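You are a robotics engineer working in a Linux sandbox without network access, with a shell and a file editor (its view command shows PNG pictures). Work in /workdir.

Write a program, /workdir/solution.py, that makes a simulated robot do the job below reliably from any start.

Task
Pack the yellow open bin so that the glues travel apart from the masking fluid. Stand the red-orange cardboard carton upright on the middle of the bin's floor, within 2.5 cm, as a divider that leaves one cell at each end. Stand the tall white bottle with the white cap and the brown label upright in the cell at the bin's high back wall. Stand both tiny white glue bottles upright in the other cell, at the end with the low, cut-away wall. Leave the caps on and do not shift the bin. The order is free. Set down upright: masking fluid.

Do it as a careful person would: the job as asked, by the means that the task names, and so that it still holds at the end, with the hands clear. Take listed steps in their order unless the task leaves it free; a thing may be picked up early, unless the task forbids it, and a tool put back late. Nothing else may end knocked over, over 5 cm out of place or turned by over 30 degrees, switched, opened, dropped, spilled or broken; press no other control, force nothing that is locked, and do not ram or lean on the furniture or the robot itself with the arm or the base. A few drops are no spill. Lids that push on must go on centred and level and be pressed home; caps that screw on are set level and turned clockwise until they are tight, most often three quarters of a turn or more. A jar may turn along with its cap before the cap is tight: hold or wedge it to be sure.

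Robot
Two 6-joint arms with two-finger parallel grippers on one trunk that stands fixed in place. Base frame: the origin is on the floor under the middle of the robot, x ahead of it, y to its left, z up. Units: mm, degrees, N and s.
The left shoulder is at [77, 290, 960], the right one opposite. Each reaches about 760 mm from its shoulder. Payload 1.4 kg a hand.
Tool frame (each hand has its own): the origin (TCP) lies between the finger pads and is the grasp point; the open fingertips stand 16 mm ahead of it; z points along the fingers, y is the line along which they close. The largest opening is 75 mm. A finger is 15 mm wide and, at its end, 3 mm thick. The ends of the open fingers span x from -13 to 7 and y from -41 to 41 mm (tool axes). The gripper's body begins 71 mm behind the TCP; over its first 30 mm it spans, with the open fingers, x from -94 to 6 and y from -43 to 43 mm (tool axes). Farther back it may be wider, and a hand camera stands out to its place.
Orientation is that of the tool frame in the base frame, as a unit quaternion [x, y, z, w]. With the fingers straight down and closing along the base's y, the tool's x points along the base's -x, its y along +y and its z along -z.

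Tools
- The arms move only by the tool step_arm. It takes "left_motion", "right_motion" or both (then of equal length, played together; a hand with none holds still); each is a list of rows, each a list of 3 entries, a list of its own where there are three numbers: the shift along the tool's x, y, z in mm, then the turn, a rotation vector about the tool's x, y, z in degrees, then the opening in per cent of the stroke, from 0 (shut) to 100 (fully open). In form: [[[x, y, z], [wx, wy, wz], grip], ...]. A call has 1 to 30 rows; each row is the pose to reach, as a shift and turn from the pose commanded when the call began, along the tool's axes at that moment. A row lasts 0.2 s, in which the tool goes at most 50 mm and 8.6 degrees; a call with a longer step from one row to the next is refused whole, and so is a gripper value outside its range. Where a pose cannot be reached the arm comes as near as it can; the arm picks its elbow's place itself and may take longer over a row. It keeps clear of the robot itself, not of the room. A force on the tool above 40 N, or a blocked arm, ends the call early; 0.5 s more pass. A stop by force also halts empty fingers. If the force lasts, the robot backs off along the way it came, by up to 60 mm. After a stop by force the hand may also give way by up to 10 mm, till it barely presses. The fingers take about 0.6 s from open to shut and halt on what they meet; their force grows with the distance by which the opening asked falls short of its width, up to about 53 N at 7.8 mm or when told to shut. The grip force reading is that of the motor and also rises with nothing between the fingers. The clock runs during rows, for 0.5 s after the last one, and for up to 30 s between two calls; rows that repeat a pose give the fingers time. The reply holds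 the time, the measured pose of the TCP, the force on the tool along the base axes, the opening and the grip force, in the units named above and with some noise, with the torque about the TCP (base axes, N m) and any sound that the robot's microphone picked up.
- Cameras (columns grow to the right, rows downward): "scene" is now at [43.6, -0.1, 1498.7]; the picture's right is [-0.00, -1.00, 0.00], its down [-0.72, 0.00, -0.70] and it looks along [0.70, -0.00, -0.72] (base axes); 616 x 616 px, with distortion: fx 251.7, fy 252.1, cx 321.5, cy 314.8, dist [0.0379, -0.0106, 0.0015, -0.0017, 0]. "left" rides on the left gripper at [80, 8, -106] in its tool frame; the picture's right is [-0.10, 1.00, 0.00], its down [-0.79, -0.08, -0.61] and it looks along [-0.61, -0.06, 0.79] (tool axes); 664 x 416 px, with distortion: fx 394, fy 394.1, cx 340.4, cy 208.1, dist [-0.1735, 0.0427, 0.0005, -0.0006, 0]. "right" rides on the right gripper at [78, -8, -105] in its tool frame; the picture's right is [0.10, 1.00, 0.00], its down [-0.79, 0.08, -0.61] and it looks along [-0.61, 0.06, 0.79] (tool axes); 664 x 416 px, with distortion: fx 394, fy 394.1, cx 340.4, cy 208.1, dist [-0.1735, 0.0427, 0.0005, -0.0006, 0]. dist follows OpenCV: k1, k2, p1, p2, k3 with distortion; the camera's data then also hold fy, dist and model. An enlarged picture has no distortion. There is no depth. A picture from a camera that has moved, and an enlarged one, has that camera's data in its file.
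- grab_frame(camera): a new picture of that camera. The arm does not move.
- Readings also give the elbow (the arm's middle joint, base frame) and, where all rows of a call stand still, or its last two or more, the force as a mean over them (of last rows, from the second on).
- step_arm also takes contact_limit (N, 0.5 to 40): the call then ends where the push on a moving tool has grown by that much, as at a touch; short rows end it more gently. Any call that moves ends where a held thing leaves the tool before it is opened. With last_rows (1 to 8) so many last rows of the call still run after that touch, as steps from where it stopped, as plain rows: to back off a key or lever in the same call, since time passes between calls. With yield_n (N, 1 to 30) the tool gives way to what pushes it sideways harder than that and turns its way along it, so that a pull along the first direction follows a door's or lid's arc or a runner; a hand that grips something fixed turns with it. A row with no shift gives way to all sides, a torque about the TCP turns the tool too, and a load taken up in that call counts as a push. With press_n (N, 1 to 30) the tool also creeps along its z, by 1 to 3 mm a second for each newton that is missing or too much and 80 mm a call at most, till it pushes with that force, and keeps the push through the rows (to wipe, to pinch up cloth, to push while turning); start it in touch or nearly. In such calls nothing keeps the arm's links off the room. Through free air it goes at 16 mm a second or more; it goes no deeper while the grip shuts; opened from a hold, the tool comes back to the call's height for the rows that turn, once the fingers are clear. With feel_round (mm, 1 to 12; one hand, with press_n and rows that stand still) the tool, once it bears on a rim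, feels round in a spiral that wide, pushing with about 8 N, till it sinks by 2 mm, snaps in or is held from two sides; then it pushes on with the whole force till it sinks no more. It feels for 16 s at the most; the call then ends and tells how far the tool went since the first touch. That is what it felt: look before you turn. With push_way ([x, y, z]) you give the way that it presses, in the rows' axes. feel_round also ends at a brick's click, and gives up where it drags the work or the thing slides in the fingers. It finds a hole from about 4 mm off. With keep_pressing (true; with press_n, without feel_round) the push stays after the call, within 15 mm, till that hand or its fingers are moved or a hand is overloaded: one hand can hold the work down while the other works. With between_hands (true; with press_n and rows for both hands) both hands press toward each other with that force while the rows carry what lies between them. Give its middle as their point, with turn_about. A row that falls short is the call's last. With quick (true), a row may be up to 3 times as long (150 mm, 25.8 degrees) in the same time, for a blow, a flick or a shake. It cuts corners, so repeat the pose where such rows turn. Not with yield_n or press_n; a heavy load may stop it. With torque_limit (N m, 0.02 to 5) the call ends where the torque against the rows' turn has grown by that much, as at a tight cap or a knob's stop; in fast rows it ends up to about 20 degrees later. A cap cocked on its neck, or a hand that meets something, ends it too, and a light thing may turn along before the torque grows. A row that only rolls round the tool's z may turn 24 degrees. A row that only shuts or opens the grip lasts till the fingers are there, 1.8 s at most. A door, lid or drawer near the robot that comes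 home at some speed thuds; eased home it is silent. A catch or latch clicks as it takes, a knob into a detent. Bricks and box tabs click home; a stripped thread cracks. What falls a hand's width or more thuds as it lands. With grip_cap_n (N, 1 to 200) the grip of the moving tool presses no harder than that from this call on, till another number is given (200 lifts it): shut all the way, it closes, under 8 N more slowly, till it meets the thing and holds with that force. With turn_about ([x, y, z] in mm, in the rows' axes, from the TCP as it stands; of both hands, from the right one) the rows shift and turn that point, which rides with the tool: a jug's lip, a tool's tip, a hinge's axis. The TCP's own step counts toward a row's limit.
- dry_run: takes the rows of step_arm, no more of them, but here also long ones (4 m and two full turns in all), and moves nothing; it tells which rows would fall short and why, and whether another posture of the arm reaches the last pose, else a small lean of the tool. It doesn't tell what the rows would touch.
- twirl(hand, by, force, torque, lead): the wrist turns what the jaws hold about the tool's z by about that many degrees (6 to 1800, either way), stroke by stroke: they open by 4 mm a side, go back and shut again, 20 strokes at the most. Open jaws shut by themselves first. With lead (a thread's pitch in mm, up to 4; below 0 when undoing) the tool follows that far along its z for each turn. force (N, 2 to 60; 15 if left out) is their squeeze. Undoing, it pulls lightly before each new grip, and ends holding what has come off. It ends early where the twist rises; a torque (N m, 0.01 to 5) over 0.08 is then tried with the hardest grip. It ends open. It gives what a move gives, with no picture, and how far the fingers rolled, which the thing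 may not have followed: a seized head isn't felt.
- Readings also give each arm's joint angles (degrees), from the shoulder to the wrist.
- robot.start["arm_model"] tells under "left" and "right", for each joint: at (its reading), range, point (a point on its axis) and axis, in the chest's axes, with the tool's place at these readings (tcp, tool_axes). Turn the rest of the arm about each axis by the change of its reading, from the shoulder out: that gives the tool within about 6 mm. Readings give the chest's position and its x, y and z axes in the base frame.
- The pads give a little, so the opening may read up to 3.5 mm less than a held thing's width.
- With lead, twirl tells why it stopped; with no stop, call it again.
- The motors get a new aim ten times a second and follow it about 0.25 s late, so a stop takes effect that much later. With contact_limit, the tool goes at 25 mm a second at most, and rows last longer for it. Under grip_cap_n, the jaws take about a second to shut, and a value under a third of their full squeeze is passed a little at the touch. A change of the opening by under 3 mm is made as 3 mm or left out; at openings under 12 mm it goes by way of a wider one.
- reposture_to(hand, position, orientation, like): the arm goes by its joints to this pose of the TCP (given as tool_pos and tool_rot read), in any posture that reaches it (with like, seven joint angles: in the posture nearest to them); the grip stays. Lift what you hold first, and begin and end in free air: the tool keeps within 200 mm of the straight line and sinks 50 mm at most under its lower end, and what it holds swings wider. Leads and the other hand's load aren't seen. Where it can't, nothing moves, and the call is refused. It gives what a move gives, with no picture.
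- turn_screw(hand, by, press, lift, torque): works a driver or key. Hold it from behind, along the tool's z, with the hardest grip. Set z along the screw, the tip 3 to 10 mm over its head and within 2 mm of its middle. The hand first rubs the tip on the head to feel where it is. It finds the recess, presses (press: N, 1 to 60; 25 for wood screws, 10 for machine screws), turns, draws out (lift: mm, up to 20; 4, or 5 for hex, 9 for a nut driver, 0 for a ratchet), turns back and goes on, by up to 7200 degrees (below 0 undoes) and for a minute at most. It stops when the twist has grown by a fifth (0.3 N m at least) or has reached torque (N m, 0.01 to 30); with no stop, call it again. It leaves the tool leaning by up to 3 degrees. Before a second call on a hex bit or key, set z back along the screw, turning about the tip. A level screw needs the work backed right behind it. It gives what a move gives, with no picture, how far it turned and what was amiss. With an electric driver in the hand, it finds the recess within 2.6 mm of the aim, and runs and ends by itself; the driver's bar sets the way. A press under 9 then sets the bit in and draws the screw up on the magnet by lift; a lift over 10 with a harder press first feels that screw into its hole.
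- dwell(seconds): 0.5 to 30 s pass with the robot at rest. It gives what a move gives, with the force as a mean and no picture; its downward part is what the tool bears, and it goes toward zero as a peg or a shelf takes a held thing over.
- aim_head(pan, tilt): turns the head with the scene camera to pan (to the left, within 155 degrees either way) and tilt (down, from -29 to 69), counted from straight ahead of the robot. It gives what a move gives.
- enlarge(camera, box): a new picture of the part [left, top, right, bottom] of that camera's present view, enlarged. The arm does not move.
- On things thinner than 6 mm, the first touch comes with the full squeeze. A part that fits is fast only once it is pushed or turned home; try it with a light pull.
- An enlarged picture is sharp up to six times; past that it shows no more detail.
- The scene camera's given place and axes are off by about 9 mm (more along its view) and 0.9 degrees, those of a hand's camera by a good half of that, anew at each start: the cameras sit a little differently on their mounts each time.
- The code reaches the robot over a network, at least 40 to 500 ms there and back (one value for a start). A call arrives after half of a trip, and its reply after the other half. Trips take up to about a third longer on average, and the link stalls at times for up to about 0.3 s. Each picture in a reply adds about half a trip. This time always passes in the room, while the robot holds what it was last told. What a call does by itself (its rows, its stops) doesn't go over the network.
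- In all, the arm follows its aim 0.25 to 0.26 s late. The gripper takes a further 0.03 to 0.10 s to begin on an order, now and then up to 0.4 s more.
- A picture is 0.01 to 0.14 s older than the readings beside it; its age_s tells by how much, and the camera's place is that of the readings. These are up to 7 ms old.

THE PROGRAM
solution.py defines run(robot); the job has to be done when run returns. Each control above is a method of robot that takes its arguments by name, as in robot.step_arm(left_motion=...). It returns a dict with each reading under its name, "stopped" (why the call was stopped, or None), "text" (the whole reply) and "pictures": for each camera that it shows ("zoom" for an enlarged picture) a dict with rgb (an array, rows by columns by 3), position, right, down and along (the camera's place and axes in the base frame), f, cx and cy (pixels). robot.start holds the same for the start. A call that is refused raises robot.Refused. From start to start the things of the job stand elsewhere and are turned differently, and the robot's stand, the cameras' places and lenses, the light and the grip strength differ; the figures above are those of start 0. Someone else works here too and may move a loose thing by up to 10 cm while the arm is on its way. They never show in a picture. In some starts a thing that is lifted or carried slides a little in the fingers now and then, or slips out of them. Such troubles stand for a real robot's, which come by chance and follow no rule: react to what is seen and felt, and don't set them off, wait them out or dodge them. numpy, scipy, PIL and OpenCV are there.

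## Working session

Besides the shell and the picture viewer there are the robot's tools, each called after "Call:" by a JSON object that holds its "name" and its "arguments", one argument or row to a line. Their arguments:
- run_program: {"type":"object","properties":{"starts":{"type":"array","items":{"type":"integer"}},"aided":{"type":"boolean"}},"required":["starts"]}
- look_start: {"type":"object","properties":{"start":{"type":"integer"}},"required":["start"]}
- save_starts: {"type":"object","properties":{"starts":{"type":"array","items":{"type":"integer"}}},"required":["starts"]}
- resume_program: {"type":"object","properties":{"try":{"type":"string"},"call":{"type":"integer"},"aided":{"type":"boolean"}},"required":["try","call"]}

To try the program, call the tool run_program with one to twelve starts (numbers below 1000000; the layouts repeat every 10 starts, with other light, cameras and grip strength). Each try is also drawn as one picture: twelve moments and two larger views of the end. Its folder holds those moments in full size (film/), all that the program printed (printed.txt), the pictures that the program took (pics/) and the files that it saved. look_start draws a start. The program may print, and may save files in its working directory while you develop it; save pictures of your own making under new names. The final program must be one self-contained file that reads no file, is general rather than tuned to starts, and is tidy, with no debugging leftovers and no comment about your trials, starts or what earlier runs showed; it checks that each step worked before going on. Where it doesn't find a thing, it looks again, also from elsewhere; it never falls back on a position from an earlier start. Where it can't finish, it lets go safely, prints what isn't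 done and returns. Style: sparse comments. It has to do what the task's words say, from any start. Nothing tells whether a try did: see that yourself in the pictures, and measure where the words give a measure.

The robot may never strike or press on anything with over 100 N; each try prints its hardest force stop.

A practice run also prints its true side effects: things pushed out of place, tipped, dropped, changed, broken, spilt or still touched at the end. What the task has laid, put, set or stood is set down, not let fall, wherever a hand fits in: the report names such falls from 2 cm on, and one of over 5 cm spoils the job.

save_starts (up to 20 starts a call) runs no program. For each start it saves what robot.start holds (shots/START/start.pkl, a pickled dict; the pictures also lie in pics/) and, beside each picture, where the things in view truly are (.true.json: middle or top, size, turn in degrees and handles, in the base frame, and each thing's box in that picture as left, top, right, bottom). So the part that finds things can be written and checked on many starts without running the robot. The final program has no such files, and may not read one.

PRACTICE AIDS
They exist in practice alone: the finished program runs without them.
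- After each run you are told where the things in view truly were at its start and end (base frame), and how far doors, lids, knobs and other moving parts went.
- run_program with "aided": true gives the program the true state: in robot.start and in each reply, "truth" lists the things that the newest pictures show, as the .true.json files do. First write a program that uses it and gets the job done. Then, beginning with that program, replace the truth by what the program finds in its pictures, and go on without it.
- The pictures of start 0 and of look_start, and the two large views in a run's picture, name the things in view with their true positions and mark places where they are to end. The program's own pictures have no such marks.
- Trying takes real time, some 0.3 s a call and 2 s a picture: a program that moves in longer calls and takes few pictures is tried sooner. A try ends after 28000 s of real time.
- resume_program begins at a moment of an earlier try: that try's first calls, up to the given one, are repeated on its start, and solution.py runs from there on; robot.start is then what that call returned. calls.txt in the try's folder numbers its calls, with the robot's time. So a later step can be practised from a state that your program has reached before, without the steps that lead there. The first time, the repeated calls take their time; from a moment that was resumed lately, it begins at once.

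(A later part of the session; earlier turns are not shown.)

```bash
cd /workdir/dev && wc -l src/*.py && cat src/e_job.py
```

```text
  184 src/a_geom.py
   42 src/b_models.py
  297 src/c_view.py
  234 src/d_arm.py
  566 src/e_job.py
 1323 total


# ---------------------------------------------------------------- planning

Grip = collections.namedtuple("Grip", "width weight squeeze height pitches opening release near far")
GRIPS = {GLUE: Grip(22, 0.0, 30, 43, (5, 10, 1, 16, 24, 32), 44, 34, 48, 130),
         CARTON: Grip(60, 1.0, 30, 95, (40, 46, 34, 52, 28, 58), STROKE, STROKE, 85, 160),
         FLUID: Grip(56, 4.4, 45, 138, (64, 58, 70, 52), STROKE, STROKE, 75, 150)}
TRAVEL = TABLE + 290


def cheapest(options, cost):
    """Of (bias, option) pairs, the least bias + cost and its option."""
    least, chosen = np.inf, None
    for bias, option in sorted(options, key=lambda pair: pair[0]):
        if bias >= least:
            break
        total = bias + cost(option)
        if total < least:
            least, chosen = total, option
    return least, chosen


def best(scored, least):
    return max([(least, None), *scored], key=lambda pair: pair[0])[1]


def crowding(bodies, others, wanted=14):
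    gap = np.inf
    for body, other in itertools.product(bodies, others):
        gap = min(gap, body.gap(other))
        if gap < 2:
            return np.inf
    return max(0, wanted - gap) ** 2 / 10


def strain(hand, poses):
    spare = hand.spare(poses)
    return np.inf if spare < 1 else max(0, 12 - spare) ** 2 / 20


def backed(pose, distance):
    return pose @ Pose((0, 0, -distance))


def raised(pose):
    """A pose at travelling height over this one, drawn a little toward the robot."""
    heading = np.clip(wrap(bearing(pose.rot[:, 1]) - 90), -60, 45)
    pitch = np.degrees(np.arccos(-pose.rot[2, 2]))
    return Pose([pose.pos[0] - 25, pose.pos[1], max(pose.pos[2], TRAVEL)], hand_rot(heading, max(pitch, 30)))


def approach(grasp, grip):
    far = backed(grasp, grip.far)
    return [raised(far), far, backed(grasp, grip.near), grasp]


def trace(poses):
    return [p for a, b in zip(poses, poses[1:]) for p in between(a, b, 30, 15)]


def in_fingers(hand, thing, view, above):
    """A held thing's pose by the hand's picture; then the fit to the head's picture, if any, and its prior."""
    tool, turned = hand.pose.pos, axes6(hand.pose.rot)
    firm = turned @ covariance([2, 1, 2, 1, 2, 1]) @ turned.T
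    loose = turned @ covariance([3, 1, 3, 1, 6, 1]) @ turned.T + covariance([0, 0, 6, 0, 0, 0])
    found = []
    for penalty, drop, spread in ((0, 0, firm), (3, 8, loose), (5, 24, loose)):
        slid = thing.at(thing.pose.shifted(0, 0, -drop))
        near = align([(view, slid)], tool, spread)
        merit, pose, fit, prior = near.merit - 0.3 * near.counts[0] - penalty, near.shift @ slid.pose, None, None
        if above:
            prior = hand.spread() + near.cov + covariance([1.5, 1.5, 1.5, 0.7, 0.7, 0.7])
            fit = align([(above, thing.at(pose))], tool, prior)
            merit += fit.merit
        note("   slide", drop, twist(pose @ thing.pose.inv(), tool), near.support, near.counts, round(near.merit), fit and (twist(fit.shift, tool), round(fit.support, 2), fit.counts, round(fit.merit)))  #dbg
        found.append((merit, pose, fit if fit and fit.support > 0.35 and fit.counts[0] > 40 else None, prior))
    return max(found, key=lambda f: f[0])[1:]


# ---------------------------------------------------------------- the job

class Job:
    def __init__(self, robot):
        self.robot = robot
        self.hands = [Hand(robot, side) for side in SIDES]
        self.head = None
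        self.bin = Thing("bin", BIN)
        self.carton, self.fluid = Thing("carton", CARTON), Thing("masking fluid", FLUID)
        self.glues = [Thing("first glue", GLUE), Thing("second glue", GLUE)]
        self.items = [*self.glues, self.carton, self.fluid]

    def known(self, but=None):
        return [t.at(t.pose) for t in [self.bin, *self.items] if t.pose and t is not but]

    def missing(self):
        return [t for t in (self.carton, self.fluid, *self.glues) if not t.pose]

    def in_bin(self, points):
        return (np.abs(self.bin.pose.local(points)[..., :2]) < [112, 70]).all(-1)

    def in_place(self, thing):
        if not (self.bin.pose and thing.pose and thing.upright and self.in_bin(thing.pose.pos)):
            return False
        x, y, _ = self.bin.pose.local(thing.pose.pos)
        return {CARTON: np.hypot(x, y) < 18, FLUID: x < -45, GLUE: x > 42}[thing.kind]

    # -- looking with the head

    def zoom(self, point, half=70):
        view = self.head.zoom(point, half)
        view.blockers = [hand.body() for hand in self.hands] + self.known()
        return view

    def find_bin(self):
        self.head = Head(self.robot)
        rots = [turn(0, 0, yaw) for yaw in range(0, 360, 8)]
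        for guess in scan(self.head.whole, self.bin, rots, grid((250, 750), (-450, 450), 10), 2):
            view = self.head.zoom(guess.middle, 55)
            poses = [guess.pose.changed([0, 0, 0, 0, 0, yaw]) for yaw in (0, 180)]
            fit, pose = max(((align([(view, self.bin.at(p))], guess.middle, [12, 12, 6, 0.6, 0.6, 5]), p) for p in poses),
                            key=lambda pair: pair[0].merit)
            note("bin", fit.support)  #dbg
            if fit.support > 0.5:
                pose = fit.shift @ pose
                self.bin.pose = Pose([*pose.pos[:2], TABLE], turn(0, 0, pose.yaw))
                self.head.correction = self.bin.pose @ pose.inv()
                return
        raise Trouble("the bin was not found")

    def settle(self, view, thing, spread=4.0):
        """Fit a resting thing to a picture; returns it and the fit."""
        yaw = 1.5 * spread if thing.kind is CARTON or not thing.upright else 0.15 * spread
        fit = Fit([(view, thing)], thing.middle, [spread, spread, 0.3, 0.1, 0.1, yaw], 2 * spread * view.scale(thing.middle))
        pose = fit.shift @ thing.pose
        level = Pose([*pose.pos[:2], thing.pose.pos[2]], turn(0, 0, turn_of(fit.shift.rot)[2]) @ thing.pose.rot)
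        return thing.at(level), fit

    def inspect(self, thing):
        return self.settle(self.zoom(thing.middle), thing)

    def still_there(self, thing):
        seen, fit = self.inspect(thing)
        note("still there", thing.name, seen.pose.pos - thing.pose.pos, fit.support, fit.shares)  #dbg
        return fit.support > 0.35 and np.linalg.norm(seen.middle - thing.middle) < 6

    def search(self, views, thing):
        """Where the thing may rest on the table or in the bin, the likeliest first."""
        rots = [turn(0, 0, yaw) for yaw in (range(0, 90, 10) if thing.kind is CARTON else [0])]
        step = 6 if thing.kind is CARTON else 3.5
        spots = grid(self.bin.pose.pos[0] + np.array([-130, 290]), self.bin.pose.pos[1] + np.array([-580, 580]), step)
        spots[self.in_bin(spots), 2] += FLOOR
        found = []
        for view in views:
            view.blockers = [b for b in view.blockers if b.name in SIDES] + self.known(thing)
            for guess in scan(view, thing, rots, spots, 3):
                guess, fit = self.settle(view, guess)
                if fit.support > 0.5 and all(guess.gap(other) > -5 for other in self.known(thing)):
                    found.append((fit.score, guess))
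        note("search", thing.name, [(round(float(s), 2), t.pose.pos.round().tolist()) for s, t in sorted(found, key=lambda f: -f[0])[:4]])  #dbg
        return [guess for _, guess in sorted(found, key=lambda pair: -pair[0])]

    def check_bin(self):
        for _ in range(3):
            if not self.bin.pose:
                self.find_bin()
            seen, fit = self.inspect(self.bin)
            note("bin", seen.pose.pos, seen.pose.yaw, fit.support)  #dbg
            self.bin.pose = seen.pose if fit.support > 0.45 else None
            if self.bin.pose:
                return
        raise Trouble("the bin was not found")

    def survey(self):
        """Check with the head where everything is."""
        self.check_bin()
        for thing in self.items:
            if thing.pose:
                seen, fit = self.inspect(thing)
                note("recheck", thing.name, seen.pose.pos, seen.pose.pos - thing.pose.pos, fit.support, fit.shares)  #dbg
                thing.pose = seen.pose if fit.support > (0.4 if self.in_place(thing) else 0.55) else None
        missing = self.missing()
        views = [self.zoom(self.bin.pose.pos + [50, y, 60]) for y in (0, 310, -310) if missing]
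        for thing in missing:
            closer = [self.inspect(guess) for guess in self.search(views, thing)[:3]]
            note("closer", [(round(float(f.score), 2), t.pose.pos.round().tolist()) for t, f in closer])  #dbg
            thing.pose = best([(fit.score, seen.pose) for seen, fit in closer], 0.6)
        for view in views:  #dbg
            show("survey", view, self.known())  #dbg

    # -- looking with a hand

    def look(self, hand):
        """A picture from the hand, lined up with the resting things."""
        view = hand.snap()
        hand.aim(view, self.known())
        tries = []
        for more in (0, 0.1, 1):
            cov = hand.cov + more * covariance(hand.DOUBT)
            fit = align([(view, t) for t in self.known(hand.held)], hand.pose.pos, hand.spread(cov))
            note("look", twist(fit.shift.inv(), hand.pose.pos), np.round(100 * fit.supports), fit.counts, np.sqrt(np.diag(fit.cov)), more, round(fit.merit))  #dbg
            tries.append((fit.merit - 6 * len(tries), fit, cov))
            if (fit.supports[fit.counts > 25] > 0.55).all():
                break
        _, fit, cov = max(tries, key=lambda t: t[0])
        if fit.counts[0] > 60 and fit.supports[0] < 0.3 and not self.still_there(self.bin):
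            raise Trouble("the bin is not where it was")
        if (fit.supports[fit.counts > 25] > 0.45).any():
            hand.cov = cov
            hand.learn(fit.shift.inv(), hand.spread(), fit.cov)
            hand.aim(view, self.known())
        return view

    def look_from(self, hand, y):
        hand.trail = [Pose([self.bin.pose.pos[0] - 170, y, TRAVEL], hand_rot(0, 8))]
        hand.move(hand.trail[0], step=36)
        view = self.look(hand)
        show("from", view, self.known() + [hand.body(parts=jaw_parts)])  #dbg
        return view

    def hunt(self):
        """Look through the hands' cameras for what the head did not find; several pictures must agree."""
        views = []
        for hand in self.hands:
            hand.opening = STROKE
            with reported():
                for y in (40, 190, 340):
                    views.append(self.look_from(hand, self.bin.pose.pos[1] + SIDES[hand.side] * y))
            self.withdraw(hand)
        for thing in self.missing():
            found = []
            for guess in self.search(views, thing)[:8]:
                looks = [self.inspect(guess)] + [self.settle(view, guess) for view in views]
                agreed = sum(fit.shares[0] * fit.support for seen, fit in looks
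                             if np.linalg.norm(seen.middle - guess.middle) < 9)
                found.append((agreed / (0.3 + sum(fit.shares[0] for _, fit in looks)), guess.pose))
            note("hunt", thing.name, [(round(float(s), 2), p.pos.round().tolist()) for s, p in sorted(found, key=lambda f: -f[0])[:8]])  #dbg
            thing.pose = best(found, 0.56)
            if not thing.pose:
                print(f"the {thing.name} was not found")

    def sight(self, hand, thing):
        """Check that the thing still rests where it was, and refine its place."""
        view = self.look(hand)
        seen, fit = self.settle(view, thing, 2.5)
        note("sight", seen.pose.pos - thing.pose.pos, fit.support, fit.shares)  #dbg
        show("sight", view, self.known(thing) + [seen, hand.body(parts=jaw_parts)])  #dbg
        if fit.support < 0.38:
            raise Trouble(f"the {thing.name} is not where it was")
        thing.pose = seen.pose

    def watch(self, hand):
        """Measure how the held thing lies in the fingers, and where that is."""
        thing = hand.held
        self.check_hold(hand)
        view = self.look(hand)
        above = None if thing.kind is GLUE else self.zoom(thing.middle - [0, 0, 40], 60)
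        note("  before", err(self, thing))  #dbg
        hook(self, hand, view, above)  #dbg
        pose, fit, prior = in_fingers(hand, thing, view, above)
        if fit:
            pose = fit.shift @ pose
            hand.learn(fit.shift, prior, fit.cov)
        hand.hold_at(pose)
        show("watch", view, self.known() + [hand.body(parts=jaw_parts)])  #dbg
        above and show("watch", above, self.known() + [hand.body(parts=jaw_parts)])  #dbg
        note("held", thing.pose.pos, thing.pose.tilt, "grip at", thing.pose.local(hand.pose.pos), err(self, thing))  #dbg

    def check_hold(self, hand):
        thing = hand.held
        if hand.width < 0.35 * GRIPS[thing.kind].width:
            hand.held, hand.load, thing.pose = None, 0.0, None
            raise Trouble(f"the {thing.name} is not in the fingers")

    # -- choosing

    def goals(self, thing):
        """(bias, spot in the bin, heading from the bin's axis) for setting a thing down."""
        ahead = -self.bin.pose.yaw
        if thing.kind is GLUE:
            spots = [(0, 85, 12), (0.5, 85, -12), (4, 80, 12), (10, 70, 12)]
            placed = [self.bin.pose.local(other.pose.pos)[1] for other in self.glues if self.in_place(other)]
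            spots += [(y * first / 200, x, y) for x in (57, 54) for y in (-9, 9, -14, 14) for first in placed]
            return [(bias + (a / 8) ** 2, (x, y), 180 + a) for bias, x, y in spots for a in (0, 8, -8, 16, -16)]
        if thing.kind is CARTON:
            return [((wrap(side - ahead) / 45) ** 2 + (a / 7) ** 2, (4, 0), side + a)
                    for side in range(0, 360, 90) for a in (0, 10, -10, 20, -20)]
        face = -30
        if self.in_place(self.carton):
            face = self.bin.pose.local(self.carton.pose(CARTON.solid.corners))[:, 0].min()
        return [((wrap(a - ahead) / 90) ** 2 + (wrap(a) / 50) ** 2, ((face - 105) / 2, 0), a) for a in range(0, 360, 15)]

    def goal_cost(self, hand, thing, hold, goal):
        grip, others = GRIPS[thing.kind], self.known(thing)
        tool = goal @ hold.inv()
        lifts = [tool.shifted(0, 0, z) for z in ((0, 45, 90) if thing.kind is GLUE else (0, 50, 100, 145))]
        leaving = [tool, backed(tool, grip.near / 2), backed(tool, grip.near)]
        total = crowding([thing.at(goal)], others)
        total += total < np.inf and strain(hand, lifts + leaving)
        return total + (total < np.inf and crowding(
            [hand.body(p, grip.release) for p in leaving] + [hand.body(p, grip.width) for p in lifts[1:]], others))

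    def choose_goal(self, hand, thing, hold):
        """The cost and pose for the thing in the bin; its x axis shows the hand's heading."""
        return cheapest([(bias, self.bin.pose @ Pose([*spot, FLOOR], turn(0, 0, heading)))
                         for bias, spot, heading in self.goals(thing)], functools.partial(self.goal_cost, hand, thing, hold))

    def choose_heading(self, hand, thing, hold):
        grip, others = GRIPS[thing.kind], self.known(thing)
        headings = thing.pose.yaw + np.arange(0, 360, 90) if thing.kind is CARTON else self.bin.pose.yaw + np.arange(0, 360, 7.5)
        inward = -10 * SIDES[hand.side]

        def cost(heading):
            grasp = Pose(thing.pose.pos, turn(0, 0, heading)) @ hold.inv()
            way = approach(grasp, grip)
            lift = grasp.shifted(0, 0, 95 if thing.kind is GLUE else 150)
            total = strain(hand, way + [lift])
            total += total < np.inf and crowding([hand.body(grasp, grip.opening)], [thing], 7.5)
            return total + (total < np.inf and crowding(
                [hand.body(p, grip.opening) for p in trace(way + [lift])], others, 20))

        return cheapest([((wrap(h - inward) / 30) ** 2, wrap(h)) for h in headings if abs(wrap(h)) < 125], cost)

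    def choose_grasp(self, thing):
        """The hand, the thing's pose in it and the heading to take it from."""
        grip, headings = GRIPS[thing.kind], {}
        beside = "left" if thing.pose.pos[1] > self.bin.pose.pos[1] else "right"
        if self.in_bin(thing.pose.pos):
            beside = "left" if (thing.kind is GLUE) == (self.bin.pose.rot[1, 0] > 0) else "right"

        def cost(option):
            hand, hold = option
            total = self.choose_goal(hand, thing, hold)[0]
            if total < np.inf:
                more, headings[option] = self.choose_heading(hand, thing, hold)
                total += more
            note("option", hand.side, hold.inv().tilt, total, headings.get(option))  #dbg
            return total

        options = [(1.5 * rank + 25 * (hand.side != beside), (hand, Pose((0, 0, grip.height), hand_rot(0, pitch)).inv()))
                   for hand in self.hands for rank, pitch in enumerate(grip.pitches)]
        _, option = cheapest(options, cost)
        if not option:
            raise Trouble(f"no hand can take the {thing.name} to its place")
        return (*option, headings[option])

    def choose_route(self, hand, goal):
        """Poses of the held thing that bring it over the goal."""
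        thing = hand.held
        start, others = thing.pose, self.known(thing)
        options = []
        for bias, height in ((0, 95), (3, 175), (7, 150), (14, 235)):
            lift, above = (Pose([*p.pos[:2], TABLE + height], p.rot) for p in (start, goal))
            gate = above.shifted(self.bin.pose.rot[:, 0] * (150 - self.bin.pose.local(above.pos)[0]))
            near = Pose([min(lift.pos[0], above.pos[0]), *lift.pos[1:]], lift.rot)
            options += [(bias, [lift, gate, above])] * (height < RIM)
            options += [(bias + 1, [lift, above]), (bias + 4, [lift, near, above])]

        def cost(route):
            poses = trace(route)
            tools = [p @ hand.hold.inv() for p in poses]
            total = crowding([thing.at(p) for p in poses] + [hand.body(p) for p in tools], others, 18)
            return total + (total < np.inf and strain(hand, tools))

        total, route = cheapest(options, cost)
        if not route:
            raise Trouble(f"there is no clear way for the {thing.name}")
        note("route", total, [p.pos.round().tolist() for p in route])  #dbg
        return route

    def choose_exit(self, hand, back):
        """Poses that take the open hand off a thing and up to travelling height."""
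        clear, others = backed(hand.pose, back), self.known()
        inward = unit((hand.chain.points[0] - clear.pos) * [1, 1, 0])
        options = []
        for rise, swing, shift in itertools.product((70, 45), (0, 10, 20, 30), (0, 25, 50)):
            above = clear.shifted(rise * UP + shift * inward) @ Pose(rot=turn(0, -swing, 0))
            options.append((swing / 10 + shift / 20 + (70 - rise) / 25, [clear, above, raised(above)]))

        def cost(way):
            total = strain(hand, trace(way))
            return total + (total < np.inf and crowding([hand.body(p) for p in trace(way)], others))

        total, way = cheapest(options, cost)
        note("exit", total, way and clear.delta(way[1]))  #dbg
        return way or options[0][1]

    # -- handling

    def pick(self, hand, thing, hold, heading):
        grip = GRIPS[thing.kind]

        def way():
            yaw = heading + (wrap(thing.pose.yaw - heading, 90) if thing.kind is CARTON else 0)
            thing.pose = Pose(thing.pose.pos, turn(0, 0, yaw))
            return approach(thing.pose @ hold.inv(), grip)

        hand.opening = grip.opening
        if not hand.tips:
            self.look_from(hand, (self.bin.pose.pos[1] + thing.pose.pos[1]) / 2)
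        hand.trail = way()[:1]
        hand.move(way()[0], step=36)
        for stage in (1, 2):
            hand.trail = way()[:stage]
            hand.move(way()[stage], within=4)
            self.sight(hand, thing)
        if np.linalg.norm(hand.pose.delta(way()[2])) > 3:
            hand.move(way()[2], within=2.5)
        hand.trail = way()[:3]
        hand.move(way()[3], step=15, within=2.5)
        self.sight(hand, thing)
        if np.linalg.norm(hand.pose.delta(way()[3])) > 3:
            hand.move(way()[3], step=15, within=2.5)
        hand.set_opening(0, grip_cap_n=grip.squeeze)
        hand.held, hand.hold = thing, hand.pose.inv() @ thing.pose
        hand.hold.pos[1] = hold.pos[1]
        hand.cov += 2 * covariance(hand.DRIFT)
        self.check_hold(hand)

    def carry(self, hand, *poses, **options):
        """Move the held thing through the poses."""
        try:
            hand.move(*(p @ hand.hold.inv() for p in poses), **options)
        finally:
            self.check_hold(hand)

    def hover(self, hand, aim, low=False):
        """Bring the held thing to the aim by what the cameras show; it rises before it moves sideways."""
        thing = hand.held
        for _ in range(4):
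            rise = aim.pos[2] - thing.pose.pos[2]
            if rise > 7:
                self.carry(hand, thing.pose.shifted(0, 0, rise), step=20, within=6)
            self.carry(hand, aim, step=18, within=None if low else 3)
            self.watch(hand)
            miss = thing.pose.delta(aim) * [1, 1, 0.4, 1, 1, 0.5]
            miss[2] *= not low or miss[2] < 0
            if np.linalg.norm(miss) < 4:
                return

    def convey(self, hand, goal):
        """Take the held thing over the goal."""
        thing = hand.held
        for _ in range(3):
            lift, *rest = self.choose_route(hand, goal)
            self.carry(hand, lift, step=22, within=8)
            self.watch(hand)
            if np.linalg.norm(thing.pose.delta(lift)) < 12:
                break
        self.carry(hand, *rest, step=25)
        self.watch(hand)

    def touch_down(self, hand, goal):
        """Lower the held thing until it bears; returns how far over the goal that seems to be."""
        thing = hand.held
        for _ in range(8):
            before = thing.pose.pos[2]
            hand.press_toward(goal.shifted(0, 0, -3) @ hand.hold.inv())
            self.check_hold(hand)
            note("touch", thing.pose.pos - goal.pos, thing.pose.tilt, err(self, thing))  #dbg
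            if thing.pose.pos[2] - goal.pos[2] < 2.5 or before - thing.pose.pos[2] < 1.5:
                break
        return thing.pose.pos[2] - goal.pos[2]

    def set_down(self, hand, goal):
        thing = hand.held
        top = thing.pose.pos[2] - goal.pos[2]
        for height in [top] + [h for h in (70, 14) if h < top - 25]:
            if height < top and self.goal_cost(hand, thing, hand.hold, goal) == np.inf:
                raise Trouble(f"the {thing.name} has slid too far in the fingers")
            aim = goal.shifted(0, 0, height)
            if np.linalg.norm(thing.pose.delta(aim)) > 3:
                self.hover(hand, aim, height < 30)
        if self.touch_down(hand, goal) > 7:
            self.watch(hand)
            if self.touch_down(hand, goal) > 9:
                raise Trouble(f"something is in the way of the {thing.name}")
        self.let_go(hand, goal.pos[2])

    def let_go(self, hand, level):
        thing = hand.held
        grip = GRIPS[thing.kind]
        hand.bear(0)
        note("down", thing.pose.pos, thing.pose.tilt, err(self, thing))  #dbg
        thing.pose = Pose([*thing.pose.pos[:2], level], turn(0, 0, thing.pose.yaw))
        hand.held = None
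        hand.set_opening(grip.release)
        hand.trail = self.choose_exit(hand, grip.near)[::-1]

    def put_back(self, hand, origin):
        """Stand the held thing where it came from, by touch."""
        thing = hand.held
        with reported():
            if np.linalg.norm((thing.pose.pos - origin.pos)[:2]) > 12:
                lift, *rest = self.choose_route(hand, origin)
                self.carry(hand, lift, step=20, within=8)
                self.carry(hand, *rest, step=20)
            self.carry(hand, origin.shifted(0, 0, 40), step=18, within=4)
        if hand.held:
            level = TABLE + FLOOR * self.in_bin(thing.pose.pos)
            with reported():
                self.touch_down(hand, Pose([*thing.pose.pos[:2], level], thing.pose.rot))
                self.let_go(hand, level)

    def withdraw(self, hand):
        parked = Pose([280, 420 * SIDES[hand.side], TABLE + 360], hand_rot(0, 30))
        hand.trail.insert(0, parked)
        while hand.trail:
            with reported():
                hand.move(hand.trail.pop(), step=20 if len(hand.trail) > 2 else 36)

    def deliver(self, hand):
        thing, goal = hand.held, None
        if GRIPS[thing.kind].weight:
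            hand.bear(GRIPS[thing.kind].weight)
        self.carry(hand, thing.pose.shifted(0, 0, 35), step=15)
        self.watch(hand)
        for _ in range(2):
            if goal and self.goal_cost(hand, thing, hand.hold, goal) < np.inf:
                break
            goal = self.choose_goal(hand, thing, hand.hold)[1]
            if not goal:
                raise Trouble(f"there is no room for the {thing.name}")
            note("goal", self.bin.pose.local(goal.pos), goal.yaw)  #dbg
            self.convey(hand, goal)
        self.set_down(hand, goal)

    def transfer(self, thing):
        hand, hold, heading = self.choose_grasp(thing)
        level = thing.pose.pos[2]
        with reported():
            self.pick(hand, thing, hold, heading)
            origin = Pose([*thing.pose.pos[:2], level], turn(0, 0, thing.pose.yaw))
            self.deliver(hand)
        if hand.held:
            self.put_back(hand, origin)
        if hand.opening < GRIPS[thing.kind].release:
            hand.set_opening(GRIPS[thing.kind].opening)
            hand.trail = self.choose_exit(hand, GRIPS[thing.kind].near)[::-1]
        self.withdraw(hand)

    def pack(self):
        for hand in self.hands:
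            hand.trail = [Pose([hand.pose.pos[0] - 20, hand.pose.pos[1], TRAVEL + 10], hand_rot(0, 20))]
            self.withdraw(hand)
        attempts, hunts = collections.Counter(), 3
        while True:
            self.survey()
            if self.missing() and hunts:
                hunts -= 1
                self.hunt()
            glues = sorted((t for t in self.glues if t.pose), key=lambda t: np.linalg.norm(t.middle - self.bin.middle))
            left = [t for t in (*glues, self.carton, self.fluid) if t.pose and not self.in_place(t) and attempts[t] < 4]
            if not left:
                return
            attempts[left[0]] += 1
            with reported():
                self.transfer(left[0])


def run(robot):
    job = Job(robot)
    with reported():
        job.pack()
    left = [t.name for t in job.items if not job.in_place(t)]
    print("not done: " + ", ".join(left) if left else "the bin is packed")
```

```bash
cd /workdir/dev && ls runs 2>/dev/null | tail -20; ls /workdir; cat v/inject.py; cat runs/015_start3/log.txt 2>/dev/null | head -150
```

```text
dev
pics
runs
shots
solution.py
start0
_n=collections.Counter(); _tr=Job.transfer; _td=Job.touch_down
def _transfer(self, thing):
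    _n[thing]+=1
    if _n[thing]==1 and thing is not self.glues[0]:
        thing.pose=thing.pose.shifted({GLUE:(-25,25,0),CARTON:(-20,-30,0),FLUID:(-50,-40,0)}[thing.kind]); note('INJECT move')
    return _tr(self, thing)
def _touch(self, hand, goal):
    if _n[hand.held]==2 and self.in_bin(goal.pos):
        raise Trouble('injected')
    return _td(self, hand, goal)
Job.transfer=_transfer; Job.touch_down=_touch
```

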